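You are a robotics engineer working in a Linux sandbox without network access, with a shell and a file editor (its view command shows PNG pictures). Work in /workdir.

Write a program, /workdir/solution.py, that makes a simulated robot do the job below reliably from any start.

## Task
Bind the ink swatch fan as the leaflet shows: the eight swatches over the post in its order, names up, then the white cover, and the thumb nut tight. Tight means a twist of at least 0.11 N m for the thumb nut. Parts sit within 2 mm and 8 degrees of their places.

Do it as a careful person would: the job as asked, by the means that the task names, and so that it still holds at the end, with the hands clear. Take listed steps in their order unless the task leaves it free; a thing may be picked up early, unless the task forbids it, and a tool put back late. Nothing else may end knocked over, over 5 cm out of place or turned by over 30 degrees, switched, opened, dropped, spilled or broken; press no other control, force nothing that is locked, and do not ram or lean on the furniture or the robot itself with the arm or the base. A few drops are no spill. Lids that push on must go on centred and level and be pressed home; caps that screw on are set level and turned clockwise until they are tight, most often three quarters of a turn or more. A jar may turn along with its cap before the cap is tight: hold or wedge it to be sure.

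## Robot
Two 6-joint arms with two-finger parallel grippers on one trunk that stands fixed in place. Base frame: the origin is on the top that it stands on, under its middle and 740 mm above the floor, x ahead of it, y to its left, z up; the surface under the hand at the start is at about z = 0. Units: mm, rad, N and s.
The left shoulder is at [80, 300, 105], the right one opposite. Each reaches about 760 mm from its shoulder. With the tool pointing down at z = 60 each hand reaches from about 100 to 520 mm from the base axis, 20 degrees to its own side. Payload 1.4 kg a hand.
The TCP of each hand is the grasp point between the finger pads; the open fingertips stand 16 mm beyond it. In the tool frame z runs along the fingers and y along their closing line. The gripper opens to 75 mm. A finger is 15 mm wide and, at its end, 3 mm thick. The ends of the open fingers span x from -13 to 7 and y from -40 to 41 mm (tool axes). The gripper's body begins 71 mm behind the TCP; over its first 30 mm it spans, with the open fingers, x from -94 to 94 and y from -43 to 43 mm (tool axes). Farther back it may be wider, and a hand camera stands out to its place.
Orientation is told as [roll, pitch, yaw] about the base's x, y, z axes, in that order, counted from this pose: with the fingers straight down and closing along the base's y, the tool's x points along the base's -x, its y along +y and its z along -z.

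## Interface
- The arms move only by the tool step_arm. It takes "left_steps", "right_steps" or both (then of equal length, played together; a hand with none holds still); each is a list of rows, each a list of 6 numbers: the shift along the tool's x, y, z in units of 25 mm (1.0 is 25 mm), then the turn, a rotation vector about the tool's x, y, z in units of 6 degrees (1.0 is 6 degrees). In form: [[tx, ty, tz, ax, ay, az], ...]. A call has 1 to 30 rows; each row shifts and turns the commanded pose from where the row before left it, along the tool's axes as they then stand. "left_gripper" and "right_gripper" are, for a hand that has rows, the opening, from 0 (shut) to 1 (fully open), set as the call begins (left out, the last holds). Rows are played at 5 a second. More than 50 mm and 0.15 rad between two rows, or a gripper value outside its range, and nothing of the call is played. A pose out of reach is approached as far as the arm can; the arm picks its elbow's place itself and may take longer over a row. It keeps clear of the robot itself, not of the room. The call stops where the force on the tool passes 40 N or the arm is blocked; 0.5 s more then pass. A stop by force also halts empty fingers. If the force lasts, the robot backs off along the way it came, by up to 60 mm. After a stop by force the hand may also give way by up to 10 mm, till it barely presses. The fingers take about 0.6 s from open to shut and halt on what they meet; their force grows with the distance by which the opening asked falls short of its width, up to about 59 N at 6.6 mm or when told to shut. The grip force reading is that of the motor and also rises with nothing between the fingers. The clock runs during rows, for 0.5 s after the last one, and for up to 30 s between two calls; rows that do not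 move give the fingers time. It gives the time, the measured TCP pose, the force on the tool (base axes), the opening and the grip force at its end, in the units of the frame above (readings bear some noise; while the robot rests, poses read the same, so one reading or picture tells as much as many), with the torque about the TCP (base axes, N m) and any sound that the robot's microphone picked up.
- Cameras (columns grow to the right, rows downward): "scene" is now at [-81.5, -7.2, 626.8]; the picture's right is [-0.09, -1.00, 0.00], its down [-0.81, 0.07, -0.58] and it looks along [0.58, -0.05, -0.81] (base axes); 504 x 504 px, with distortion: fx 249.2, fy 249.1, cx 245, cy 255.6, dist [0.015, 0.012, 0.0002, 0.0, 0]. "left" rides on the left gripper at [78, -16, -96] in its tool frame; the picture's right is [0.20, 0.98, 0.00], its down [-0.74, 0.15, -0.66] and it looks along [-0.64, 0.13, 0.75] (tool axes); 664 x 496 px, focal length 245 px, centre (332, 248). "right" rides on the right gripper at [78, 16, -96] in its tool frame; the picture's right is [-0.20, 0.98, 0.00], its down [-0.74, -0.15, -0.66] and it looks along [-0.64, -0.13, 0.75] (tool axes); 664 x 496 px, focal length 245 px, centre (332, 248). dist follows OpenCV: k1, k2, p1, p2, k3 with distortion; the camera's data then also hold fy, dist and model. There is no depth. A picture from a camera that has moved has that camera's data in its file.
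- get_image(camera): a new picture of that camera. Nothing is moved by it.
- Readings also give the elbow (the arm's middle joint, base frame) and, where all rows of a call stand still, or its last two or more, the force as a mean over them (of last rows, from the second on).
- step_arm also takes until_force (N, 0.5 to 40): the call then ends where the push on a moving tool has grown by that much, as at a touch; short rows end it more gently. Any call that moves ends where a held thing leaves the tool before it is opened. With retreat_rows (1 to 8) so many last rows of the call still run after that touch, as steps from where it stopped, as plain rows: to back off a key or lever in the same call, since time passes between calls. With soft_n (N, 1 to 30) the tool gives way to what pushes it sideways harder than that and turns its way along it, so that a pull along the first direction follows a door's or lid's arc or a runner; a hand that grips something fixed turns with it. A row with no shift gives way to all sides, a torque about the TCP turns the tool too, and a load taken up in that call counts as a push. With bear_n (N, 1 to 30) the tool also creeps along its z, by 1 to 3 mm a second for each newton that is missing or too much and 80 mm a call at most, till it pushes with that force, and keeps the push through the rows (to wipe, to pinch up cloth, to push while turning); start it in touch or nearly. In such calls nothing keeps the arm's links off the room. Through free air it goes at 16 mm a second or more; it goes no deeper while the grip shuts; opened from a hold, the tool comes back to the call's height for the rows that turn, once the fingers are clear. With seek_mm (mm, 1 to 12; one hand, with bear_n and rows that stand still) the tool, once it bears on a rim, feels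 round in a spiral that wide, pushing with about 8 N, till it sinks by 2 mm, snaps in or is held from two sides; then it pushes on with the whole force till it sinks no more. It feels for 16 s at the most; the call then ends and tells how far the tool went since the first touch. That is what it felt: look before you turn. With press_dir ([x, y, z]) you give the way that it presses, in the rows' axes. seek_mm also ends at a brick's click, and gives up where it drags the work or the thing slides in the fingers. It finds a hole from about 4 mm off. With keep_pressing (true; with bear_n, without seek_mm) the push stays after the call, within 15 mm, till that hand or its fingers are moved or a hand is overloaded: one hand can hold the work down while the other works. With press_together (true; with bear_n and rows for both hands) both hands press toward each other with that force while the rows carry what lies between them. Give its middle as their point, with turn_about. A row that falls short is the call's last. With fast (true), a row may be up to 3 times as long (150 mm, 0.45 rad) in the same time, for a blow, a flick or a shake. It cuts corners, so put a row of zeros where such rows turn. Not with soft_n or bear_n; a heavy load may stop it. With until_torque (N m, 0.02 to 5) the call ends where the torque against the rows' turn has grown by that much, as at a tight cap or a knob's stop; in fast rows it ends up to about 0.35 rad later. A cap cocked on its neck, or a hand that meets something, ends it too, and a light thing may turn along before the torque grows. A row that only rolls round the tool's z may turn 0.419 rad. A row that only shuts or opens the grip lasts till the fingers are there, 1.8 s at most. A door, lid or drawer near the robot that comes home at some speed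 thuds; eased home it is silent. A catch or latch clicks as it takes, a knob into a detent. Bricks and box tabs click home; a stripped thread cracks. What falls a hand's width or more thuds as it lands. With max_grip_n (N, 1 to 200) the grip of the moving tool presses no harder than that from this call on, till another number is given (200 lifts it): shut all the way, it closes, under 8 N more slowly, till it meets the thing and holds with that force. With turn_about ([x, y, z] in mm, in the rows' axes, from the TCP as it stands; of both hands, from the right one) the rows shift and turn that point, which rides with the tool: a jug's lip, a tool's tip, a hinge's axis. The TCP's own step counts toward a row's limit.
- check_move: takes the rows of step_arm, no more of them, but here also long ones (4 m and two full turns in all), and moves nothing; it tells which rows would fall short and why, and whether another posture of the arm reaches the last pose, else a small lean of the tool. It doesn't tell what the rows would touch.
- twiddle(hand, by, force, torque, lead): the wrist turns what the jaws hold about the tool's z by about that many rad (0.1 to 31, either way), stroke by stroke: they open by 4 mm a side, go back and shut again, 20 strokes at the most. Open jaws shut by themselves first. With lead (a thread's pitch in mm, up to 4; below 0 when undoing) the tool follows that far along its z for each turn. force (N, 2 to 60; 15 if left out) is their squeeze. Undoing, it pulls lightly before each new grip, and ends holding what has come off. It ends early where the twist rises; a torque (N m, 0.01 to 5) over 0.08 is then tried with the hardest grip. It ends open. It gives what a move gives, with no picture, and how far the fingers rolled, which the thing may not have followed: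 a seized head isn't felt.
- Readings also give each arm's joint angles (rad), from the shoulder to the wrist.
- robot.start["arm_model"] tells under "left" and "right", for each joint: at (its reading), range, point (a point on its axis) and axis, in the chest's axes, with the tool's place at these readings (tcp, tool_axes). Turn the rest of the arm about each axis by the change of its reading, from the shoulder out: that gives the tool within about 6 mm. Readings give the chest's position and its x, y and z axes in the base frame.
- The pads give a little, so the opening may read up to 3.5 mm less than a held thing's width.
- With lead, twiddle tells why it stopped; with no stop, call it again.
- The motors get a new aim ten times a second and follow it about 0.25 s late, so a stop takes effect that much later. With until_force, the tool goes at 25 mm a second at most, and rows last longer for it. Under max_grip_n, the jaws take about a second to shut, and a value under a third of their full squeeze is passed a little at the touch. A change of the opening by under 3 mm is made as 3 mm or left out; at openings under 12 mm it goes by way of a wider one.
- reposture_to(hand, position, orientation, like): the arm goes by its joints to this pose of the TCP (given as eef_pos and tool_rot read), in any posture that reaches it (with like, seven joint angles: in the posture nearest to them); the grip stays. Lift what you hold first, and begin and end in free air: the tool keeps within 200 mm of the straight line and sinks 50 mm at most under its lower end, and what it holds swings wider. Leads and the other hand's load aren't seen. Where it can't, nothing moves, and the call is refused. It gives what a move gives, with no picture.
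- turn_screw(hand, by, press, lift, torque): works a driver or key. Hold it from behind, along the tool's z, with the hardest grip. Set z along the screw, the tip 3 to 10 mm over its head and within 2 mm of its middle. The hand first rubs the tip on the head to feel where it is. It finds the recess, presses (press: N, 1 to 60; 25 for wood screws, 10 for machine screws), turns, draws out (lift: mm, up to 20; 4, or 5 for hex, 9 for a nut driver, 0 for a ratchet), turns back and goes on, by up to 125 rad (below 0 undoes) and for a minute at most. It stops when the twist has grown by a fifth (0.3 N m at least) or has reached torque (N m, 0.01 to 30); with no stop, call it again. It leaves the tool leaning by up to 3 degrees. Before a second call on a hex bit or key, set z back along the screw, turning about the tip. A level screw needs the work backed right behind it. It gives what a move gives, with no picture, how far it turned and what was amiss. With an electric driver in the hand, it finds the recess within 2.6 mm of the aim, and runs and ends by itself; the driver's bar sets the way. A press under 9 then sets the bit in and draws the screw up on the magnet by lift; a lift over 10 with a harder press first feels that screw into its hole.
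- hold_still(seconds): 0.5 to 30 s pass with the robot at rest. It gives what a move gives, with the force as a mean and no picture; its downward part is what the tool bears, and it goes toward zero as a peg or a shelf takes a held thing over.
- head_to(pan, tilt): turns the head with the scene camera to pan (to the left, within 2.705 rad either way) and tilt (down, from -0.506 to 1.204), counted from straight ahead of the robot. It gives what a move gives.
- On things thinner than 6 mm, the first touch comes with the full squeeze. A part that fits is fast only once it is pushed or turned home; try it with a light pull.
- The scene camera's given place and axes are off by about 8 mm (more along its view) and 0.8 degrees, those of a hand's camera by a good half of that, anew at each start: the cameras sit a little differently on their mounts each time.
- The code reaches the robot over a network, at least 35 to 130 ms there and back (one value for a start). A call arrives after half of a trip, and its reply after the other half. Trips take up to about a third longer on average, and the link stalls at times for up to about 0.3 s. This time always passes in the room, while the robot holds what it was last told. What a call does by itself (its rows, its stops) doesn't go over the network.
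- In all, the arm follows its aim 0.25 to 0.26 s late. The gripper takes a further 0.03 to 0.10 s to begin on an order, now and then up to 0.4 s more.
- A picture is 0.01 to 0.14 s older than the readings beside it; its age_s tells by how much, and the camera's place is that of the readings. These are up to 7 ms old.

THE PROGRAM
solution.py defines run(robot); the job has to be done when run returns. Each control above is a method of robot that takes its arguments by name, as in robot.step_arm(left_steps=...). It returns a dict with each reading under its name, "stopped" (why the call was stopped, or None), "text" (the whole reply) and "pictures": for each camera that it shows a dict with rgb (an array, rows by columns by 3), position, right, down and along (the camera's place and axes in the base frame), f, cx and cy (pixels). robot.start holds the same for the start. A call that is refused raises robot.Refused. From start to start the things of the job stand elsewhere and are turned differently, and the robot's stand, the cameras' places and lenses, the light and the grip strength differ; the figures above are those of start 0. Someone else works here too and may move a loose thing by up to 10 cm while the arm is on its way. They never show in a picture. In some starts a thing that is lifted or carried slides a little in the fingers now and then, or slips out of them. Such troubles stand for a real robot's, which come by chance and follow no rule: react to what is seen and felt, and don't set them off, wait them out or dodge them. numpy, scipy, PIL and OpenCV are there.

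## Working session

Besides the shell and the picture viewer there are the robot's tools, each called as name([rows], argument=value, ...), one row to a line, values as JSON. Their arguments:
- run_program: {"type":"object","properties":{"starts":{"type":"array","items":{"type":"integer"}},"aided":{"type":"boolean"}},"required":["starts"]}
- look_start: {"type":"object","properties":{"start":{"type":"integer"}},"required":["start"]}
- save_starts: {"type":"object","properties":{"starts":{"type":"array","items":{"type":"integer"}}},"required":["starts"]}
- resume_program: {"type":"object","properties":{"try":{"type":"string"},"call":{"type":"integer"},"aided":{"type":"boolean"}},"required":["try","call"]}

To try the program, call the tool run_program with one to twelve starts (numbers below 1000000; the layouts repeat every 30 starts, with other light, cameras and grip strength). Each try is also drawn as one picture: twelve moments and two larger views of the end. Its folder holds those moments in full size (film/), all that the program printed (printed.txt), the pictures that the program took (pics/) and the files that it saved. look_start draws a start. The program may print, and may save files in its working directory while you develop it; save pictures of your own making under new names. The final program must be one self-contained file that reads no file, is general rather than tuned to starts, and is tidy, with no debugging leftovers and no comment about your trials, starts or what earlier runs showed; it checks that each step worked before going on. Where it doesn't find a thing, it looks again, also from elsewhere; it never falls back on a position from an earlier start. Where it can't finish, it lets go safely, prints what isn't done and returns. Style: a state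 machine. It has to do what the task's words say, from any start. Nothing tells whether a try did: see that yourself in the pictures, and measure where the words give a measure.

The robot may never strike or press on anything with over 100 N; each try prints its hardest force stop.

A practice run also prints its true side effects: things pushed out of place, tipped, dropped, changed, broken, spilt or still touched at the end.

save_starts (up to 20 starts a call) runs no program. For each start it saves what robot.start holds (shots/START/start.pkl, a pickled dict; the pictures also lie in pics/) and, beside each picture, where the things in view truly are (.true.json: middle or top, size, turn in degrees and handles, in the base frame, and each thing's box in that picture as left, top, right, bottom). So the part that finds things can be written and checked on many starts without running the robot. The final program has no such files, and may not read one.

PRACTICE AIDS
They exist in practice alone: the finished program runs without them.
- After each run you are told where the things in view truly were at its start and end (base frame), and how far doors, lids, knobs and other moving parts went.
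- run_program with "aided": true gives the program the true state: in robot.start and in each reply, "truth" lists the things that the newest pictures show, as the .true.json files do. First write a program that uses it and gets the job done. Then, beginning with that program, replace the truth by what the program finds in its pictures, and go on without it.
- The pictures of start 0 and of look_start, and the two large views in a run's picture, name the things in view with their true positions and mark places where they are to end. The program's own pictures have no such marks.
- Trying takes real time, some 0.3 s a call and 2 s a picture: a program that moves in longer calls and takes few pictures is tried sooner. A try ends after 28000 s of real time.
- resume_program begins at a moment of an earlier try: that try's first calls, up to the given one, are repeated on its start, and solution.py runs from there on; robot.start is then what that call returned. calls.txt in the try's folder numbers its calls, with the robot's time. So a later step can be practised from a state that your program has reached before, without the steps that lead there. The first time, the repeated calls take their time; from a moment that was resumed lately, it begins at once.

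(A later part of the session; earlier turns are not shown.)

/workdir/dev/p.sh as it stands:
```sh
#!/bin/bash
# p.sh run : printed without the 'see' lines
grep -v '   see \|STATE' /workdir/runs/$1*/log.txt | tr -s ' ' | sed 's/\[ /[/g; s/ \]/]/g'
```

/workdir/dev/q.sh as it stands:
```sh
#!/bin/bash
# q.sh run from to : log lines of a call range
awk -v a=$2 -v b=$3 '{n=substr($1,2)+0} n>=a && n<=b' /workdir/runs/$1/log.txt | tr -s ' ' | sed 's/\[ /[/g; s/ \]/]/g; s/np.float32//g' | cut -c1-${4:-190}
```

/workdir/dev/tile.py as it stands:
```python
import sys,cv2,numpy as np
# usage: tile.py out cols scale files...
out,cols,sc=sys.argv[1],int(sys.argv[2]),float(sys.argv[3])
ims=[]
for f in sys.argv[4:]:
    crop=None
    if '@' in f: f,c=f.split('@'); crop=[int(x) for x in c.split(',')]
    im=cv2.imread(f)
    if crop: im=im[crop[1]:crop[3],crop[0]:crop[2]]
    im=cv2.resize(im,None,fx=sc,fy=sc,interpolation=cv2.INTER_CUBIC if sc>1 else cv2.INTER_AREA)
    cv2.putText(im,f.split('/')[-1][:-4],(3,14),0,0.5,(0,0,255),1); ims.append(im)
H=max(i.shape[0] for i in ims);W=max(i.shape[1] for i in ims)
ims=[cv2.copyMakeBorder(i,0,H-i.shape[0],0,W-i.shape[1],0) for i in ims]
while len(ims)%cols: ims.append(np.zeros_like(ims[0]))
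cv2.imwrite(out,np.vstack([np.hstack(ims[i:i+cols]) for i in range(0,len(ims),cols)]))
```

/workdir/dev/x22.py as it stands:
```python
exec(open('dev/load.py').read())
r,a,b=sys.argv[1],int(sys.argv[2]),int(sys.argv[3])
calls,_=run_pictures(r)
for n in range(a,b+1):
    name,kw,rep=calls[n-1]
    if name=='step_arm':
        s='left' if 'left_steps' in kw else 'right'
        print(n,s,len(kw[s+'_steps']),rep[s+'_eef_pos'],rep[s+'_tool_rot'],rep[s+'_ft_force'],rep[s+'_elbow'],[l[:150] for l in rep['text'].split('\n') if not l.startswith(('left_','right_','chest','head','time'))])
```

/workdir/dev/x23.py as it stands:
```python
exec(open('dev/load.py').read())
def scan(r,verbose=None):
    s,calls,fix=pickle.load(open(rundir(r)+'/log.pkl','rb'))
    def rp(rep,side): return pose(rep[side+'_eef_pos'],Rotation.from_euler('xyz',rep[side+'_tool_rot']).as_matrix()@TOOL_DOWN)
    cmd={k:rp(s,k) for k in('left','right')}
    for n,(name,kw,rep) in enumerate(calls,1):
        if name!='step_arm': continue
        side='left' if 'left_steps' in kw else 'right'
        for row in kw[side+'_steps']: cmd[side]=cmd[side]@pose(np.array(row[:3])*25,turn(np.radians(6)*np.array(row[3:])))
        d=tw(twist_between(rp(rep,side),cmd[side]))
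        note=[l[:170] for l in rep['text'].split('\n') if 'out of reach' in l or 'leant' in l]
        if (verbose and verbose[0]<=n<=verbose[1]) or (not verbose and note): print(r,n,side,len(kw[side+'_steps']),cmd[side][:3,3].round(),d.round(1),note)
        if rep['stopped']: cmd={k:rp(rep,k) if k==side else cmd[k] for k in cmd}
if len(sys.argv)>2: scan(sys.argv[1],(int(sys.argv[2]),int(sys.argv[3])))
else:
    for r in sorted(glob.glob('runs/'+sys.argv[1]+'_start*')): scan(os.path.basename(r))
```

```bash
cd /workdir; dev/q.sh 025_start74 104 254 200 | grep -v STATE
```

```text
[105 202s] see l [0.1 -0.1 0.3 -0.1 0. -0.] n1 [423 435] boa53/53 blo57/62 bar0/0 ora24/25 yel110/110 blu28/28 bro95/95 nut56/62 {'yellow': (True, 1.62), 'blue': (None, 0.0), 'brown': (True, 0.83)}
[107 204s] see l [-0. -0.2 0.1 0. 0. -0.] n1 [419 430] boa52/52 blo57/62 bar0/0 ora24/25 yel110/110 blu24/24 bro95/95 nut57/62 {'yellow': (True, 1.65), 'blue': (None, 0.0), 'brown': (True, 0.85)}
[109 208s] grip 3 37.4 20.8 [-0.6 -0. -1.7 0.1 -0.1 0.1]
[111 210s] see l [-0.8 -0.1 -1. 0.1 -0. 0.] n1 [329 345] boa49/49 blo55/62 bar0/0 ora34/34 blu42/42 bro96/96 nut53/62 (103, 103, True, 1.0) {'blue': (None, 1.57), 'brown': (True, 0.83)}
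[111 210s] in hand [45.07 0.27 34.17]
[112 217s] STOPPED step_arm stopped in row 29 (left hand): the held thing left the tool; the commanded pose is now the measured one
[112 217s] PRINT lay_out: stopped in row 29 (left hand): the held thing left the tool; the commanded pose is now the measured one
[117 225s] refit yellow (65, 75, array([56.9, 14. , -0.8, -25.2, 4.1, -3.1]))
[117 225s] see l [0.5 -0.2 -0.4 0.2 -0.3 0.1] n1 [410 450] boa64/64 blo71/78 bar70/74 ora60/80 blu83/83 bro62/71 {'blue': (True, 0.6), 'yellow': (False, -0.59)}
[117 225s] plan yellow right -15 -20 14.0 True (array([236.31, 52.98, 12.]), 90)
[120 238s] refit yellow (83, 100, array([0.4, -2.4, -4. , 31.6, -0.1, 6.8]))
[120 238s] see r [-0.1 -3.9 -2.1 -0.8 -0.2 -0.1] n2 [570 684] boa60/62 blo51/60 bar79/100 ora26/29 blu85/85 pur44/49 bro48/48 nut36/62 cov93/98 yel48/91 {'blue': (True, 0.97), 'yellow': (False, -1.27)
[121 240s] plan yellow left 0 40.0 14.0 False None
[124 251s] see l [0.3 0.6 0.8 -0.1 0.2 -0.1] n1 [696 731] boa82/83 bar85/94 ora16/16 gre39/39 blu104/105 pur47/47 bro51/51 nut17/30 gre82/85 cov63/71 yel110/110 {'blue': (True, 0.81), 'grey': (True, 1
[126 253s] see l [0.3 0. -0.1 0. 0. 0.1] n1 [550 581] boa60/60 bar83/92 ora13/14 gre27/27 blu89/92 pur18/18 bro44/44 nut8/10 gre64/73 cov35/41 yel109/110 {'blue': (True, 0.55), 'brown': (None, 0.53), 
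[128 257s] grip 1 37.6 21.0 [-0.9 -0.7 0.1 -0.1 0. 0.]
[130 259s] see l [-1.3 -0.8 -0.7 0.1 -0. -0.2] n1 [624 653] boa70/70 blo41/41 bar88/100 ora0/0 gre37/37 blu103/103 pur51/51 bro74/74 nut12/21 gre79/83 cov69/73 (101, 110, False, 0.99) {'blue': (True, 
[130 259s] in hand [-41.54 0.69 12.45]
[132 265s] see l [0.3 -0.1 1.2 -0.2 -0.1 0.1] n2 [202 242] boa75/75 blo47/61 bar41/61 ora20/26 blu16/16 bro3/3 (102, 108, True, 1.0) 
[136 273s] see l [0.1 0.4 0.1 0. -0. -0.] n2 [169 205] boa70/70 blo47/60 bar42/59 ora10/16 (99, 108, False, 1.0) 
[136 273s] touch [-0.27 -0.66 -5.51] aim [0. 0. 0.] 0.1 [0.1, 1.0, 0.9] [-41.56 0.68 12.29]
[138 275s] see l [-0.2 -0.3 0. -0.1 0.1 0.] n2 [163 207] boa59/59 blo55/78 bar38/58 ora11/12 (103, 109, True, 1.0) 
[138 275s] lowered [-0.24 -0.35] [-0.3 -0.4 4.2 0.2 0. -0.] [-0.4, 0.3, 1.7]
[141 278s] see l [-0.1 -0.8 -0.1 0. -0.2 -0.1] n2 [286 383] boa67/67 blo71/93 bar39/62 ora58/110 blu31/31 bro20/20 
[141 278s] accept 101 110 1.0 False [-0.19 -1.04 0.01] [-0. -0. 0.16]
[143 285s] see l [-0. 0.5 -0. -0.1 -0. 0.1] n1 [724 795] boa68/68 blo83/100 bar78/93 ora74/107 gre43/43 blu55/55 pur66/68 bro100/100 gre81/83 cov76/78 {'blue': (None, 0.69), 'brown': (True, 0.95), 'gr
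[143 285s] accept 97 107 0.9468085106382979 False [0.08 -0.95 0.01] [-0. -0. -0.01]
[145 291s] see l [-0.5 -0. 0.3 0.2 0. -0.2] n2 [459 538] boa107/107 blo72/93 bar26/29 ora78/110 blu61/63 bro64/74 nut51/62 
[145 291s] accept 98 110 1.0 False [-0.1 -0.72 0.01] [-0. -0. -0.05]
[147 296s] refit yellow (97, 106, array([-2.1, -0.7, -17.2, 0.9, 2.9, 1.7]))
[147 296s] see l [0.3 -0.2 -0.6 -0.1 -0.1 0.1] n1 [435 481] boa91/91 blo47/64 bar42/54 ora30/37 blu96/97 bro56/62 cov73/76 {'blue': (True, 0.8), 'cover': (False, 1.44), 'yellow': (False, -0.2)}
[147 296s] plan yellow left 0 40.0 14.0 False None
[149 301s] see l [0.8 -0.4 0.8 -0.2 -0.1 0.] n2 [285 345] boa64/64 blo54/86 bar41/58 ora22/27 yel104/110 {'yellow': (False, 0.0)}
[151 304s] see l [-0.1 0.4 0.3 -0. 0. 0.] n2 [261 317] boa58/58 blo62/92 bar37/57 ora0/0 yel104/110 {'yellow': (False, 0.0)}
[153 307s] see l [-0.3 0.4 -0.2 0.1 0.1 -0.] n2 [268 316] boa59/59 blo65/92 bar38/55 ora0/0 yel106/110 {'yellow': (False, 0.0)}
[155 311s] grip 2 37.8 21.8 [0.5 0.5 -2.3 0.4 -0.2 0.3]
[157 313s] see l [-0.3 -1.4 -0.4 0. 0. -0.2] n2 [167 202] boa69/69 blo43/60 bar40/57 ora15/16 (87, 98, True, 1.0) 
[157 313s] in hand [-40.66 -0.32 9.66]
[159 316s] see l [0. 0.9 0.6 0. -0. 0.1] n2 [196 241] boa75/75 blo46/61 bar41/60 ora20/31 blu14/14 (90, 98, True, 0.98) 
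[163 323s] see l [0.2 0.4 0.2 -0. -0. 0.] n2 [162 197] boa66/66 blo46/59 bar39/57 ora11/15 (88, 98, True, 0.97) 
[163 323s] touch [-0.16 0.04 -6.16] aim [0. 0. 0.] 0.4 [0.2, 0.6, 1.0] [-40.61 -0.31 9.63]
[165 325s] see l [-0.1 -0.2 -0.3 0. -0. 0.] n2 [150 187] boa56/56 blo57/75 bar37/56 ora0/0 (85, 98, False, 1.0) 
[165 325s] lowered [-0.24 1.31] [-0.2 1.3 4.2 -0.5 -0. 0.1] [0.4, -0.1, 0.7]
[168 328s] see l [-0.5 -1.2 -0.3 -0. -0. -0.1] n2 [272 371] boa66/66 blo56/93 bar41/60 ora68/110 blu23/24 bro18/18 
[168 328s] accept 106 110 1.0 False [-0.01 -0.72 0.01] [-0. -0. 0.27]
[170 335s] see l [0.2 0.7 0.3 -0.1 -0. 0.1] n2 [712 792] boa66/66 blo88/100 bar78/93 ora60/108 gre43/43 blu54/54 pur66/67 bro100/101 gre80/82 cov77/78 {'blue': (None, 0.69), 'brown': (True, 0.8), 'gre
[170 335s] accept 93 107 0.956989247311828 False [0.13 -0.58 0.01] [-0. -0. 0.31]
[172 342s] see l [-0.6 -0.2 0.3 0.1 0.1 -0.2] n2 [455 536] boa107/107 blo62/93 bar24/29 ora76/110 blu61/61 bro71/74 nut54/62 
[172 342s] accept 93 110 1.0 False [0.15 -0.45 0.01] [-0. -0. 0.2]
[174 347s] refit yellow (100, 106, array([-1.6, -0.3, -18.2, 0.4, 2.7, 1.6]))
[174 347s] see l [0.2 0.1 -0.7 -0. -0.1 -0.] n1 [436 484] boa91/91 blo42/64 bar40/54 ora31/37 blu98/98 bro57/61 cov77/79 {'blue': (True, 0.94), 'cover': (False, 1.48), 'yellow': (False, -0.2)}
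[174 347s] plan yellow left 0 40.0 14.0 False None
[176 352s] see l [0.7 -0.4 0.8 -0.1 -0.2 0.2] n2 [271 328] boa63/63 blo61/85 bar38/58 ora7/12 yel102/110 {'yellow': (False, 0.0)}
[178 354s] see l [-0.2 0.4 0.2 0. 0.1 -0.1] n2 [260 318] boa59/59 blo59/92 bar37/57 ora0/0 yel105/110 {'yellow': (False, 0.0)}
[180 357s] see l [0.1 0.4 0. -0. 0. 0.] n2 [266 317] boa58/58 blo67/93 bar38/56 ora0/0 yel103/110 {'yellow': (False, 0.0)}
[182 360s] grip 2 48.6 21.4 [0.5 -0.5 -3.9 0.2 -0. 0.1]
[182 360s] PRINT pick: the yellow part isn't as it was in the fingers
[186 365s] see l [0.1 -0.9 -0.1 0. -0.1 -0.1] n2 [278 378] boa67/67 blo64/93 bar43/60 ora56/110 blu29/29 bro19/19 
[186 365s] accept 104 110 1.0 False [-0.03 -0.78 0.01] [-0. -0. 0.27]
[188 371s] see l [-0.4 0.3 0.4 -0. 0. -0.] n1 [722 790] boa67/67 blo89/99 bar78/92 ora69/107 gre43/43 blu55/55 pur65/66 bro98/100 gre80/83 cov78/78 {'blue': (None, 0.71), 'brown': (True, 1.01), 'grey'
[188 371s] accept 97 106 0.967391304347826 False [0.15 -0.47 0.01] [0. -0. 0.23]
[190 378s] see l [-0.4 -0.2 -0.1 0.2 0.1 -0.1] n2 [454 537] boa107/107 blo63/93 bar26/29 ora73/110 blu61/62 bro73/74 nut51/62 
[190 378s] accept 98 110 1.0 False [0.1 -0.44 0.01] [-0. -0. 0.16]
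[192 383s] refit yellow (96, 106, array([-1.9, -0.4, -17.5, 0.6, 3. , 1.7]))
[192 383s] see l [0.2 0.1 -0.5 -0.1 -0.1 -0.] n1 [443 489] boa92/92 blo49/64 bar39/56 ora32/37 blu94/97 bro58/62 cov79/81 {'blue': (True, 0.83), 'cover': (False, 1.41), 'yellow': (False, -0.2)}
[192 383s] plan yellow left -8 40.0 14.0 False None
[194 388s] see l [0.4 0.7 0.6 -0. -0. 0.] n2 [350 405] boa63/63 blo64/87 bar34/50 ora4/12 blu41/43 bro40/40 yel104/110 {'yellow': (False, 0.0)}
[196 391s] see l [-0.3 0.2 0.3 -0.1 -0.1 0.] n2 [263 331] boa59/59 blo58/93 bar31/52 ora0/0 blu12/17 yel103/110 {'yellow': (False, 0.0)}
[198 394s] grip 1 48.6 22.9 [-0.1 0.1 -3.9 0.2 0.1 0.1]
[198 394s] PRINT pick: the yellow part isn't as it was in the fingers
[202 398s] see l [-0.1 -0.4 -0.5 0.1 0.1 -0.1] n2 [324 426] boa68/68 blo71/94 bar38/52 ora47/110 blu45/45 bro55/57 
[202 398s] accept 102 110 1.0 False [0.04 -0.81 0.01] [-0. -0. 0.19]
[204 405s] see l [0.2 -0. 0.4 -0.1 0. 0.1] n1 [706 783] boa66/66 blo88/98 bar73/91 ora64/107 gre42/42 blu55/55 pur61/64 bro99/100 gre80/82 cov78/78 {'blue': (None, 0.68), 'brown': (True, 0.9), 'grey':
[204 405s] accept 93 104 0.967391304347826 False [0.11 -0.6 0.01] [0. -0. 0.27]
[206 411s] see l [-0.6 -0.2 0.3 0.2 -0. -0.1] n2 [470 536] boa106/106 blo74/93 bar25/29 ora79/110 blu61/62 bro72/74 nut53/62 
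[206 411s] accept 98 110 1.0 False [-0.13 -0.51 0.01] [-0. -0. 0.14]
[208 416s] refit yellow (97, 106, array([-1.8, -0.3, -17.5, 0.6, 3.2, 1.7]))
[208 416s] see l [0.4 0.1 -0.4 -0. -0. 0.] n1 [449 490] boa92/92 blo52/65 bar38/54 ora32/37 blu96/98 bro58/61 cov81/83 {'blue': (True, 0.91), 'cover': (False, 1.53), 'yellow': (False, -0.2)}
[208 416s] plan yellow left 0 40.0 14.0 False None
[210 421s] see l [1.3 -0.3 0.5 -0.2 -0.1 0.1] n2 [275 346] boa64/64 blo52/86 bar32/58 ora23/28 yel104/110 {'yellow': (False, 0.0)}
[212 424s] see l [-0.3 0.5 0.2 0.1 0.1 -0.] n2 [262 317] boa59/59 blo65/92 bar32/56 ora0/0 yel106/110 {'yellow': (False, 0.0)}
[214 426s] see l [-0.2 0.1 0.1 -0. -0. 0.] n2 [266 320] boa60/60 blo64/93 bar37/57 ora0/0 yel105/110 {'yellow': (False, 0.0)}
[216 430s] grip 2 48.6 23.2 [0.5 -0.7 -4.1 0.2 0.1 0.]
[216 430s] PRINT pick: the yellow part isn't as it was in the fingers
[220 434s] see l [0.3 -0.8 -0.6 0. -0. -0.] n2 [265 375] boa68/68 blo58/93 bar38/59 ora56/110 blu27/27 bro18/18 
[220 434s] accept 102 110 1.0 False [0.07 -0.74 0.01] [-0. -0. 0.18]
[222 440s] see l [-0.4 0.3 0.4 -0. 0. -0.] n1 [708 780] boa66/66 blo87/95 bar75/91 ora59/105 gre43/43 blu55/55 pur65/65 bro98/99 gre83/83 cov77/78 {'blue': (None, 0.69), 'brown': (True, 1.06), 'grey':
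[222 440s] accept 88 103 0.967391304347826 False [0.08 -0.67 0.01] [0. -0. 0.25]
[224 447s] see l [-0.8 0.1 -0.1 0.1 0.1 -0.1] n2 [460 532] boa106/106 blo76/93 bar24/28 ora73/110 blu61/61 bro69/72 nut51/62 
[224 447s] accept 98 110 1.0 False [-0.15 -0.48 0.01] [-0. -0. 0.17]
[226 452s] refit yellow (100, 106, array([-1.5, -0.3, -18.6, 0. , 2.4, 1.4]))
[226 452s] see l [0.5 0. -0.5 -0.1 -0.1 -0.] n2 [416 484] boa90/90 blo47/64 bar39/55 ora16/37 blu95/97 bro53/61 cov76/80 {'blue': (True, 0.89), 'cover': (False, 1.53), 'yellow': (False, -0.2)}
[226 452s] plan yellow left -15 40.0 14.0 False None
[228 457s] see l [-0.3 0.5 0.4 0.1 -0.1 0.1] n2 [375 447] boa61/61 blo62/89 bar48/65 ora5/12 blu44/53 bro49/57 yel106/110 {'yellow': (False, 0.0)}
[230 460s] see l [0.3 0.1 -0.2 -0. -0.1 0.] n2 [345 408] boa57/57 blo64/92 bar35/50 ora0/0 blu38/43 bro49/56 yel102/110 {'yellow': (False, 0.0)}
[232 463s] see l [-0.1 -0.1 -0. -0. 0. -0.1] n2 [343 409] boa57/57 blo58/92 bar36/50 ora0/0 blu35/43 bro53/57 yel104/110 {'yellow': (False, 0.0)}
[234 467s] grip 2 37.8 21.9 [0.5 -0.6 -4.1 0.3 0.2 0.1]
[236 469s] see l [-1. -0.3 -0.3 0.1 -0.1 -0.] n2 [252 309] boa67/67 blo56/62 bar49/67 ora11/36 blu33/39 bro36/38 (101, 110, True, 0.92) 
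[236 469s] in hand [-38.96 -0.38 20.33]
[238 472s] see l [0.5 0.5 0.3 -0. -0. 0.1] n2 [227 280] boa72/72 blo52/62 bar47/66 ora19/43 blu26/26 bro11/11 (104, 110, True, 0.91) 
[241 477s] see l [0.3 0.2 0. -0. 0. -0.] n2 [244 304] boa65/65 blo52/62 bar52/68 ora12/33 blu35/35 bro28/41 (106, 110, True, 0.94) 
[241 477s] touch [-1.08 0.54 -6.45] aim [0. 0. 0.] 0.0 [-1.0, 1.5, 0.7] [-39.02 -0.37 20.39]
[243 480s] see l [0.2 0.1 -0.1 -0. -0. 0.] n2 [223 266] boa60/61 blo47/61 bar30/46 ora4/12 blu38/38 bro44/48 (100, 110, True, 0.94) 
[243 480s] lowered [-0.57 -0.18] [-0.4 -0.2 8.1 -0.1 -0.2 0.2] [0.8, 1.1, 0.0]
[246 482s] see l [-0.8 -0.3 -0. 0.2 -0. -0.] n2 [418 541] boa95/95 blo65/93 bar48/61 ora49/110 blu50/59 bro61/61 nut50/62 
[246 482s] accept 88 110 1.0 False [1.19 -0.77 0.01] [-0. -0. 0.28]
[248 489s] see l [0.3 0.3 0.2 -0.1 0. 0.] n1 [714 793] boa67/67 blo74/100 bar83/95 ora68/107 gre43/43 blu55/55 pur65/66 bro100/100 gre82/82 cov77/78 {'blue': (None, 0.68), 'brown': (True, 1.12), 'grey
[248 489s] accept 71 106 0.9782608695652174 False [1.27 -0.49 -0.] [0. 0. 0.5]
[250 496s] see l [-0.9 -0.2 -0. 0.1 -0.1 -0.] n2 [465 535] boa107/107 blo74/93 bar26/29 ora81/110 blu60/61 bro64/73 nut53/62 
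[250 496s] accept 96 110 1.0 False [0.85 -0.09 0.01] [-0. -0. 0.21]
[252 500s] refit yellow (98, 107, array([-0.4, 0.1, -16.9, 0.1, 7.5, 1.8]))
[252 500s] see l [0.3 -0.1 -0.7 -0.1 -0. -0.1] n2 [432 485] boa91/91 blo50/65 bar40/56 ora19/36 blu97/97 bro58/62 cov77/78 {'blue': (True, 0.94), 'cover': (False, 1.53), 'yellow': (False, 0.0)}
[254 506s] PRINT Not done: these parts are not on the post: yellow, green, blue, purple, brown, grey, cover, nut
```

```bash
cd /workdir; for s in 69 73; do echo == $s; dev/p.sh 025_start$s | grep -E "DROP|PRINT|STOPPED|bound|plan" | tail -32 | cut -c1-150; done; python3 dev/x23.py 025 | cut -c1-260
```

```text
== 69
[13 29s] plan red left 0 40.0 14.0 False None
[22 43s] DROP red [-60.58 117.32 70.78] 174
[24 48s] PRINT thread: test drop
[29 55s] plan red left 0 40.0 14.0 False None
[47 85s] bound [0.2 -0.8 2. 0. 0. 0.5]
[47 85s] plan orange left 0 20 14.0 False (array([229.31, -37.4 , 12.]), 180)
[56 106s] DROP orange [-35.06 56.45 69.52] -124
[58 110s] PRINT lay_out: test drop
[63 119s] plan orange left 0 35 14.0 True (array([229.31, -37.4 , 12.]), 180)
[69 133s] PRINT pick: the orange part isn't as it was in the fingers
[74 142s] plan orange right 0 35 14.0 True (array([229.31, -37.4 , 12.]), 180)
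[84 166s] STOPPED step_arm stopped in row 3 (right hand): the held thing left the tool; the commanded pose is now the measured one
[84 166s] PRINT pick: stopped in row 3 (right hand): the held thing left the tool; the commanded pose is now the measured one
[90 179s] plan orange left 0 40.0 14.0 False None
[109 214s] bound [-0.4 -0.2 4. 0. 0. 0.3]
[109 214s] plan yellow right 0 0 14.0 False (array([229.31, -37.4 , 12.]), 180)
[119 235s] DROP yellow [-31.75 -71.84 68.16] -180
[121 239s] PRINT lay_out: test drop
[134 265s] plan nut left -15 0 14.0 False (array([239.31, -37.47, 23.]), 90)
[145 293s] DROP nut [-76.06 -13.36 74.19] 61
[147 296s] PRINT lay_out: test drop
[153 310s] plan yellow left -15 49 7.0 True (array([229.58, 2.6 , 12.]), 180)
[169 341s] PRINT lay_out: the left hand fell short of its pose
[175 349s] PRINT lay_out: the left hand fell short of its pose
[179 354s] PRINT lay_out: the left hand fell short of its pose
[185 362s] PRINT lay_out: the left hand fell short of its pose
[191 370s] PRINT lay_out: the left hand fell short of its pose
[195 375s] PRINT lay_out: the left hand fell short of its pose
[199 380s] PRINT lay_out: the left hand fell short of its pose
[200 383s] STOPPED step_arm stopped in row 4 (left hand): the held thing left the tool; the commanded pose is now the measured one
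[200 383s] PRINT recover: stopped in row 4 (left hand): the held thing left the tool; the commanded pose is now the measured one
[202 390s] PRINT Not done: these parts are not on the post: yellow, green, blue, purple, brown, grey, cover, nut
== 73
[215 413s] bound [0.2 0.2 10. 0. 0. 0.1]
[215 413s] plan purple left 0 20 14.0 False (array([249.07, -53.17, 12.]), 60)
[224 429s] DROP purple [54.38 240.6 68.36] 5
[226 433s] PRINT lay_out: test drop
[231 441s] plan cover left 0 20 14.0 False (array([249.07, -53.17, 13.]), 90)
[245 465s] plan purple left 0 20 14.0 True (array([399.07, -54.25, 12.]), 75)
[259 491s] plan purple left -15 40.0 14.0 False None
[260 495s] PRINT pick: the left hand fell short of its pose
[262 497s] plan purple left -15 40.0 14.0 False None
[263 499s] PRINT pick: the left hand fell short of its pose
[265 501s] plan purple left -8 40.0 14.0 False None
[285 534s] bound [-0.4 -1. 12. 0. 0. 0.1]
[285 534s] plan brown right 0 -20 14.0 False (array([399.36, -14.25, 12.]), 105)
[295 554s] DROP brown [63.84 -106.62 68.88] 171
[297 558s] PRINT lay_out: test drop
[302 566s] plan brown right 0 -20 14.0 True (array([399.36, -14.25, 12.]), 105)
[316 589s] plan brown left -8 40.0 14.0 False None
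[335 622s] bound [0.3 0. 14. 0. 0. 0.]
[335 622s] plan grey right 29 -49 14.0 False (array([388.92, -74.18, 12.]), 90)
[338 637s] PRINT pick: the right hand fell short of its pose
[340 638s] plan grey right 15 -49 14.0 False (array([388.92, -74.18, 12.]), 90)
[353 661s] DROP grey [-32.69 14.31 62.89] 159
[355 666s] PRINT lay_out: test drop
[360 675s] plan grey left -8 40.0 14.0 False None
[372 698s] PRINT pick: the hand doesn't get to the grey part
[374 701s] plan grey left 0 40.0 14.0 False None
[385 716s] PRINT pick: the hand doesn't get to the grey part
[387 718s] plan grey left -15 40.0 14.0 False None
[398 734s] PRINT pick: the hand doesn't get to the grey part
[400 736s] plan grey left -8 40.0 14.0 False None
[406 751s] plan grey left -22 40.0 14.0 False None
[415 782s] PRINT Not done: these parts are not on the post: grey, cover, nut
025_start67 543 left 2 [370. 104.  59.] [-2.4  2.5  0.9  1.1  1.2 -3.6] ["left hand out of reach, approached as far as the arm can: row 1 (row 1: the arm can't take that pose from this posture; short by 0.0 mm and 0.052 rad)"]
025_start69 169 left 6 [142. -11.  31.] [-8.7  0.5 -8.3  0.4 -1.4  0.2] ["left hand out of reach, approached as far as the arm can: row 3 (row 3: the arm would meet the robot's body; short by 3.0 mm and 0.0 rad)"]
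025_start69 175 left 4 [131. -10.  19.] [-11.1   1.4 -25.2   1.1  -0.9   0.1] ["left hand out of reach, approached as far as the arm can: row 1 (row 1: the arm would meet the robot's body; short by 4.0 mm and 0.0 rad)"]
025_start69 179 left 9 [129.  -8.  13.] [-11.3   3.3 -32.7   1.9  -1.1   0.5] ["left hand out of reach, approached as far as the arm can: row 6 (row 6: the arm would meet the robot's body; short by 4.0 mm and 0.0 rad)"]
025_start69 185 left 4 [126.  -7.  -5.] [-17.    3.3 -48.6   2.4  -0.4   0.5] ["left hand out of reach, approached as far as the arm can: row 1 (row 1: the arm would meet the robot's body; short by 4.0 mm and 0.0 rad)"]
025_start69 191 left 4 [120.  -6. -22.] [-19.1   5.7 -66.4   3.    0.8   0.8] ["left hand out of reach, approached as far as the arm can: row 1 (row 1: the arm would meet the robot's body; short by 4.0 mm and 0.0 rad)"]
025_start69 195 left 9 [118.  -4. -28.] [-20.5   7.9 -74.6   4.    0.4   1. ] ["left hand out of reach, approached as far as the arm can: row 6 (row 6: the arm would meet the robot's body; short by 5.0 mm and 0.017 rad)"]
025_start69 199 left 9 [117.  -1. -36.] [-21.7  10.2 -81.3   4.5   0.3   1.2] ["left hand out of reach, approached as far as the arm can: row 6 (row 6: the arm would meet the robot's body; short by 4.0 mm and 0.0 rad)"]
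025_start70 615 left 30 [ 157. -250.  105.] [  4.1 -11.  -12.9   1.5   0.6  -2.9] ['left hand out of reach, approached as far as the arm can: row 28 (row 28: the arm would meet the other arm; short by 13.0 mm and 0.035 rad)']
025_start70 635 left 30 [ 164. -262.   91.] [  8.2 -16.7 -21.6   2.4   0.9  -5.3] ['left hand out of reach, approached as far as the arm can: row 28 (row 28: the arm would meet the other arm; short by 8.0 mm and 0.017 rad)']
025_start70 655 left 30 [ 168. -269.   78.] [ 13.5 -26.9 -35.5   3.4   1.2  -8.1] ['left hand out of reach, approached as far as the arm can: row 28 (row 28: the arm would meet the other arm; short by 12.0 mm and 0.035 rad)']
025_start70 675 left 30 [ 173. -279.   66.] [ 18.2 -36.3 -45.4   4.7   1.8 -10.4] ['left hand out of reach, approached as far as the arm can: row 29 (row 29: the arm would meet the other arm; short by 11.0 mm and 0.035 rad)']
025_start73 260 left 30 [401. -10.  86.] [   8.5    9.6   -0.3  -11.5  -16.8 -106.1] ['left hand out of reach, approached as far as the arm can: row 12 (row 12: joint 4 at its end (1 is at the shoulder); short by 3.0 mm and 0.105 rad)']
025_start73 263 left 30 [408. -35.  59.] [ 13.9 -21.4 -24.4  19.8  26.3 148.5] ['left hand out of reach, approached as far as the arm can: row 6 (row 6: joint 4 at its end (1 is at the shoulder); short by 2.0 mm and 0.052 rad)']
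025_start73 338 right 5 [198. 155.  50.] [ -2.9  -3.1 -13.4  -1.4  -0.8  -0.2] ["right hand out of reach, approached as far as the arm can: row 2 (row 2: the arm would meet the robot's body; short by 3.0 mm and 0.0 rad)"]
```

```bash
cd /workdir; dev/q.sh 025_start73 353 415 200 | grep -v STATE; python3 dev/x22.py 025_start73 361 372; python3 dev/tile.py view/t.png 2 0.6 $(for n in 360 364 372 406; do echo runs/025_start73/o/$n.jpg; done); ls runs/025_start73/o | tail -25 | tr '\n' ' '
```

```text
[353 661s] DROP grey [-32.69 14.31 62.89] 159
[355 666s] PRINT lay_out: test drop
[360 675s] refit grey (61, 90, array([-61.7, -11.5, -21.6, 9.2, 14.1, -54.2]))
[360 675s] see r [-0.1 -0. 1.1 -0. -0.4 0.] n2 [508 573] boa130/130 blo55/61 bar200/228 bro63/75 cov60/79 {'cover': (None, 0.0), 'grey': (None, -0.05)}
[360 675s] plan grey left -8 40.0 14.0 False None
[363 686s] see l [1.2 1.1 0.1 0.1 0. 0.] n2 [271 329] boa43/43 blo45/53 bar56/68 bro43/55 cov0/0 gre84/110 {'grey': (False, 0.0)}
[365 689s] see l [0.2 0.1 0.2 -0.1 0.1 -0.] n2 [240 306] boa40/41 blo46/53 bar38/54 bro42/55 cov0/0 gre74/103 {'grey': (False, 0.0)}
[367 691s] see l [-0. 0.1 0.3 -0. -0.1 -0.1] n2 [239 303] boa35/38 blo47/53 bar30/46 bro46/56 cov0/0 gre81/110 {'grey': (False, 0.0)}
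[369 694s] see l [-0.1 -0.1 0.1 -0. -0. 0.] n2 [242 303] boa38/39 blo47/53 bar32/45 bro45/56 cov0/0 gre80/110 {'grey': (False, 0.0)}
[371 696s] see l [0.2 -0.1 0.3 0. -0. -0.1] n2 [243 303] boa38/39 blo47/53 bar33/45 bro46/56 cov0/0 gre79/110 {'grey': (False, 0.0)}
[372 698s] PRINT pick: the hand doesn't get to the grey part
[374 701s] plan grey left 0 40.0 14.0 False None
[376 704s] see l [0.5 0.2 -0.3 0. -0. 0.1] n2 [246 297] boa33/33 blo45/51 bar43/52 bro43/51 cov0/0 gre82/110 {'grey': (False, 0.0)}
[378 706s] see l [0.3 0.2 -0. 0. -0.2 -0.] n2 [249 300] boa34/34 blo46/51 bar43/52 bro44/53 cov0/0 gre82/110 {'grey': (False, 0.0)}
[380 709s] see l [0.2 0.2 0.1 -0. -0. 0.] n2 [254 297] boa33/34 blo46/51 bar45/51 bro44/51 cov0/0 gre86/110 {'grey': (False, 0.0)}
[382 711s] see l [0.1 0.1 0.2 0. -0.1 -0.] n2 [245 299] boa32/33 blo47/51 bar45/52 bro39/53 cov0/0 gre82/110 {'grey': (False, 0.0)}
[384 714s] see l [-0.3 -0.1 0.5 0. -0.1 -0.] n2 [233 297] boa34/34 blo46/51 bar42/51 bro29/51 cov0/0 gre82/110 {'grey': (False, 0.0)}
[385 716s] PRINT pick: the hand doesn't get to the grey part
[387 718s] plan grey left -15 40.0 14.0 False None
[389 721s] see l [0. 0.4 0.7 0. 0.3 0.] n2 [264 331] boa40/42 blo47/53 bar50/64 bro47/62 cov0/0 gre80/110 {'grey': (False, 0.0)}
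[391 724s] see l [-1. -0.5 0.3 -0.1 -0. -0.2] n2 [276 337] boa47/47 blo46/53 bar54/64 bro44/63 cov0/0 gre85/110 {'grey': (False, 0.0)}
[393 726s] see l [-0.6 -0.5 0.1 -0. 0.1 -0.1] n2 [275 336] boa46/46 blo46/53 bar53/64 bro47/63 cov0/0 gre83/110 {'grey': (False, 0.0)}
[395 729s] see l [-0.3 -0.4 0.2 -0. 0. -0.1] n2 [268 336] boa46/46 blo48/53 bar50/64 bro43/63 cov0/0 gre81/110 {'grey': (False, 0.0)}
[397 731s] see l [-0.2 -0.2 0.2 -0.1 0. 0.] n2 [249 336] boa46/46 blo46/53 bar52/65 bro25/62 cov0/0 gre80/110 {'grey': (False, 0.0)}
[398 734s] PRINT pick: the hand doesn't get to the grey part
[400 736s] plan grey left -8 40.0 14.0 False None
[402 739s] refit grey None
[402 739s] see l [2. 1.2 -1.4 0.2 -0.3 0.3] n2 [183 250] boa32/32 blo45/49 bar41/56 bro32/39 cov0/0 gre33/74 
[406 751s] refit grey (71, 110, array([-0.1, -1.4, -0. , -0. , 0. , 0.3]))
[406 751s] see r [-0.3 0.8 -1.1 -0.2 -0.1 -0.] n2 [340 387] boa88/88 blo57/66 bar113/127 bro72/96 cov10/10 {'grey': (None, 2.91)}
[406 751s] plan grey left -22 40.0 14.0 False None
[409 763s] refit grey None
[409 763s] see l [0.1 0.8 0.1 0.1 0.1 -0.] n2 [278 356] boa64/64 blo48/53 bar62/75 bro40/54 cov0/0 gre64/110 
[413 776s] refit grey (73, 108, array([-0., -0., -0., -0., 0., 0.]))
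[413 776s] see r [0.1 -0.1 0. 0. 0. 0.] n2 [359 406] boa89/89 blo60/66 bar140/154 bro70/97 cov0/0 {'grey': (None, 0.0)}
[415 782s] PRINT Not done: these parts are not on the post: grey, cover, nut
361 right 15 [268.2, -424.2, 199.1] [0.026, -0.256, -0.557] [-1.3, 2.6, -2.0] [45.9, -291.0, 365.9] ["right joints allow a turn about the tool's z of: [2.094, -2.094]"]
362 left 28 [244.3, -7.7, 50.4] [0.003, -0.164, -1.714] [-0.1, 1.5, 0.1] [116.0, 199.0, 351.0] ["left joints allow a turn about the tool's z of: [1.396, -2.793]"]
364 left 7 [245.3, -10.9, 43.4] [0.026, -0.183, -1.721] [-0.4, -0.5, 5.5] [115.1, 201.0, 352.2] ["left joints allow a turn about the tool's z of: [1.396, -2.793]"]
366 left 7 [243.3, -10.4, 42.6] [0.019, -0.176, -1.722] [-1.1, 1.9, 6.4] [115.0, 200.0, 352.0] ["left joints allow a turn about the tool's z of: [1.396, -2.793]"]
368 left 7 [243.2, -9.9, 42.4] [0.017, -0.174, -1.719] [1.0, -0.7, 8.9] [115.0, 200.0, 352.0] ["left joints allow a turn about the tool's z of: [1.396, -2.793]"]
370 left 7 [243.0, -9.8, 41.9] [0.021, -0.175, -1.717] [-0.5, 0.6, 9.5] [115.0, 200.0, 352.0] ["left joints allow a turn about the tool's z of: [1.396, -2.793]"]
372 left 7 [243.9, -8.9, 42.0] [0.016, -0.18, -1.719] [-0.8, 0.7, 11.8] [115.0, 200.0, 352.0] ["left joints allow a turn about the tool's z of: [1.396, -2.793]"]
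342.jpg 344.jpg 346.jpg 348.jpg 352.jpg 360.jpg 363.jpg 365.jpg 367.jpg 369.jpg 371.jpg 376.jpg 378.jpg 380.jpg 382.jpg 384.jpg 389.jpg 391.jpg 393.jpg 395.jpg 397.jpg 402.jpg 406.jpg 409.jpg 413.jpg [ WARN:0@0.019] global loadsave.cpp:275 findDecoder imread_('runs/025_start73/o/364.jpg'): can't open/read file: check file path/integrity
Traceback (most recent call last):
  File "/workdir/dev/tile.py", line 10, in <module>
    im=cv2.resize(im,None,fx=sc,fy=sc,interpolation=cv2.INTER_CUBIC if sc>1 else cv2.INTER_AREA)
cv2.error: OpenCV(4.12.0) /io/opencv/modules/imgproc/src/resize.cpp:4208: error: (-215:Assertion failed) !ssize.empty() in function 'resize'
```

```bash
cd /workdir; python3 dev/tile.py view/t.png 2 0.62 $(for n in 360 363 371 406; do echo runs/025_start73/o/$n.jpg; done)
```

```text
(no output)
```

View /workdir/view/t.png

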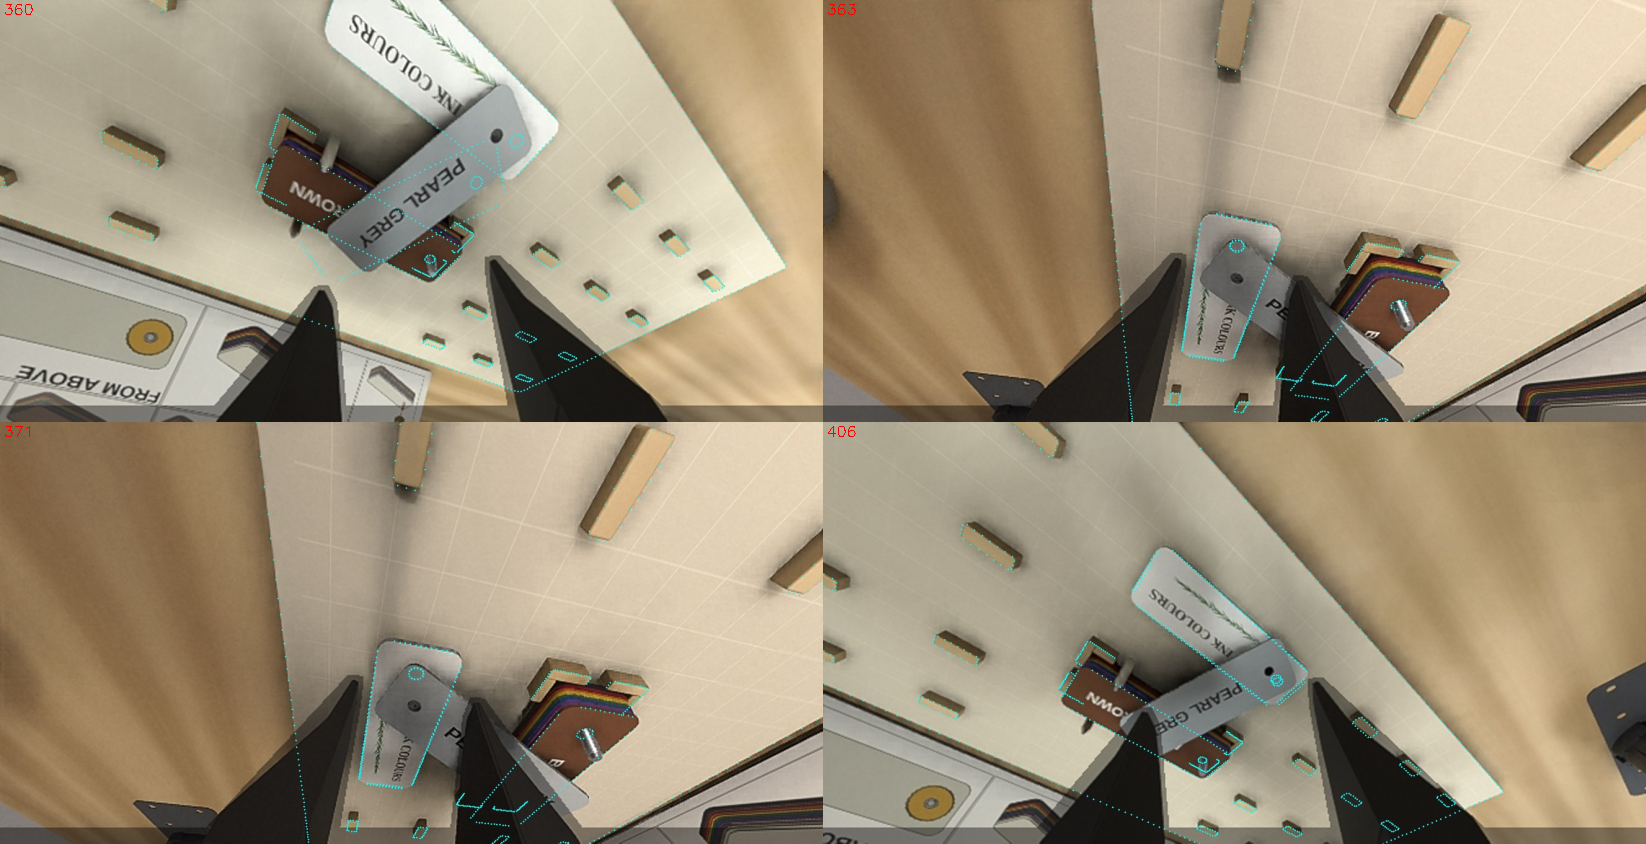

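```bash
cd /workdir; echo "flips (face False on a colour):"; grep -l -E "'(red|orange|yellow|green|blue|purple|brown)': \(False" runs/0[12]*/log.txt | while read f; do echo $f $(grep -o -E "'(red|orange|yellow|green|blue|purple|brown)': \(False" $f | sort | uniq -c | tr '\n' ' '); done; echo real slips:; grep -c "STOPPED.*left the tool" runs/0[12]*/log.txt | awk -F: '{s+=$2; n++} END{print s, n}'; echo injected; cat runs/0[12]*/log.txt | grep -c " DROP "; echo nut touches; for f in runs/0[12]*/log.txt; do awk '/STATE thread nut/{t=1} /STATE (start_nut|lay_out|recover)/{if(t&&last!="")print $4, last; t=0; last=""} t&&/ touch /{if(last!="")print "miss", last; s=$0; sub(/.*touch/,"",s); gsub(/[][,]/," ",s); split(s,a," "); last=a[1]" "a[2]" "a[3]" fz "a[11]}' $f; done | grep -v "^$" | sort -k1,1 -k4,4n | awk '{printf "%s(%s,%s,%s f%s) ", substr($1,1,1),$2,$3,$4,$6}' | fold -w 220
```

```text
flips (face False on a colour):
runs/021_start16/log.txt 3 'brown': (False
runs/022_start29/log.txt 1 'orange': (False 3 'yellow': (False
runs/025_start72/log.txt 22 'brown': (False 1 'orange': (False
runs/025_start74/log.txt 24 'yellow': (False
runs/025_start76/log.txt 4 'brown': (False
runs/025_start80/log.txt 6 'brown': (False
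real slips:
38 80
injected
197
nut touches
l(0.79,-0.25,-0.73 f7.3) l(1.02,0.76,-0.43 f5.7) m(2.24,1.34,-1.8 f6.0) m(0.82,-0.64,-1.39 f5.8) m(0.24,0.82,-1.36 f4.3) m(0.65,1.68,-1.36 f6.3) m(-1.31,0.08,-1.35 f7.4) m(-0.63,0.01,-1.34 f4.7) m(0.16,1.47,-1.31 f5.8) m
(-0.88,-0.31,-1.21 f5.4) m(0.62,0.84,-1.21 f5.1) m(0.57,0.79,-1.18 f5.8) m(-0.08,-0.98,-1.17 f6.8) m(-0.04,1.48,-1.16 f5.2) m(0.13,1.,-1.16 f2.4) m(-0.04,0.13,-1.1 f4.9) m(-0.29,0.64,-1.05 f4.2) m(-0.18,1.36,-1.03 f6.1) 
m(0.2,1.,-0.97 f6.3) m(-0.21,0.13,-0.95 f7.6) m(-0.78,0.27,-0.95 f6.4) m(-0.75,0.96,-0.91 f6.1) m(-1.07,0.12,-0.89 f4.3) m(0.82,0.42,-0.82 f5.3) m(-0.41,-0.51,-0.78 f8.2) m(-0.2,-0.44,-0.77 f7.0) m(-1.29,0.44,-0.74 f6.5)
 m(-1.34,-0.29,-0.74 f5.9) m(0.05,0.34,-0.74 f5.3) m(-0.13,0.39,-0.73 f6.3) m(0.26,1.7,-0.71 f8.0) m(-0.32,0.63,-0.62 f6.5) m(0.72,1.18,-0.6 f5.9) m(-0.97,2.,-0.57 f6.2) m(-0.95,0.96,-0.54 f6.6) m(-2.1,0.55,-0.47 f7.5) m
(-0.09,0.74,-0.45 f6.1) m(0.33,-0.23,-0.34 f6.8) m(0.05,1.27,-0.22 f6.0) m(0.12,-0.27,-0.21 f6.3) m(0.36,1.55,-0.18 f6.4) m(1.56,1.11,-0.12 f6.3) s(0.33,-0.83,-5.21 f3.7) s(0.65,0.57,-4.55 f2.0) s(0.39,-0.86,-4.52 f2.5) 
s(0.26,-1.15,-4.5 f3.8) s(0.54,-0.53,-4.37 f3.7) s(0.32,-0.45,-4.28 f4.1) s(0.6,-0.47,-4.18 f2.8) s(-0.14,0.32,-4.15 f5.1) s(0.36,1.02,-4.12 f1.9) s(0.15,-0.73,-4.07 f3.8) s(-0.01,0.1,-4. f3.2) s(0.03,-0.68,-3.98 f3.9) s
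(0.19,-0.35,-3.94 f3.8) s(0.27,-0.05,-3.92 f5.1) s(0.69,-0.5,-3.88 f3.4) s(-0.2,0.07,-3.76 f3.8) s(0.55,-0.47,-3.75 f4.4) s(0.22,0.52,-3.73 f3.5) s(0.28,-0.2,-3.72 f3.9) s(0.15,-0.65,-3.63 f4.3) s(0.33,-0.58,-3.58 f3.1) 
s(0.06,0.49,-3.56 f3.4) s(-0.19,-0.09,-3.55 f4.9) s(-0.18,-0.13,-3.52 f2.0) s(0.39,-0.79,-3.51 f2.2) s(-0.1,-0.5,-3.41 f3.4) s(-0.38,-0.76,-3.4 f2.3) s(-0.06,-0.38,-3.38 f5.6) s(-0.5,-0.11,-3.38 f1.3) s(-0.03,-0.14,-3.31
 f2.7) s(-0.41,-0.67,-3.29 f1.8) s(-0.16,0.05,-3.27 f3.9) s(-0.18,-0.41,-3.17 f2.0) s(-0.4,0.05,-3.1 f3.3) s(1.09,0.94,-2.24 f2.7) 
```

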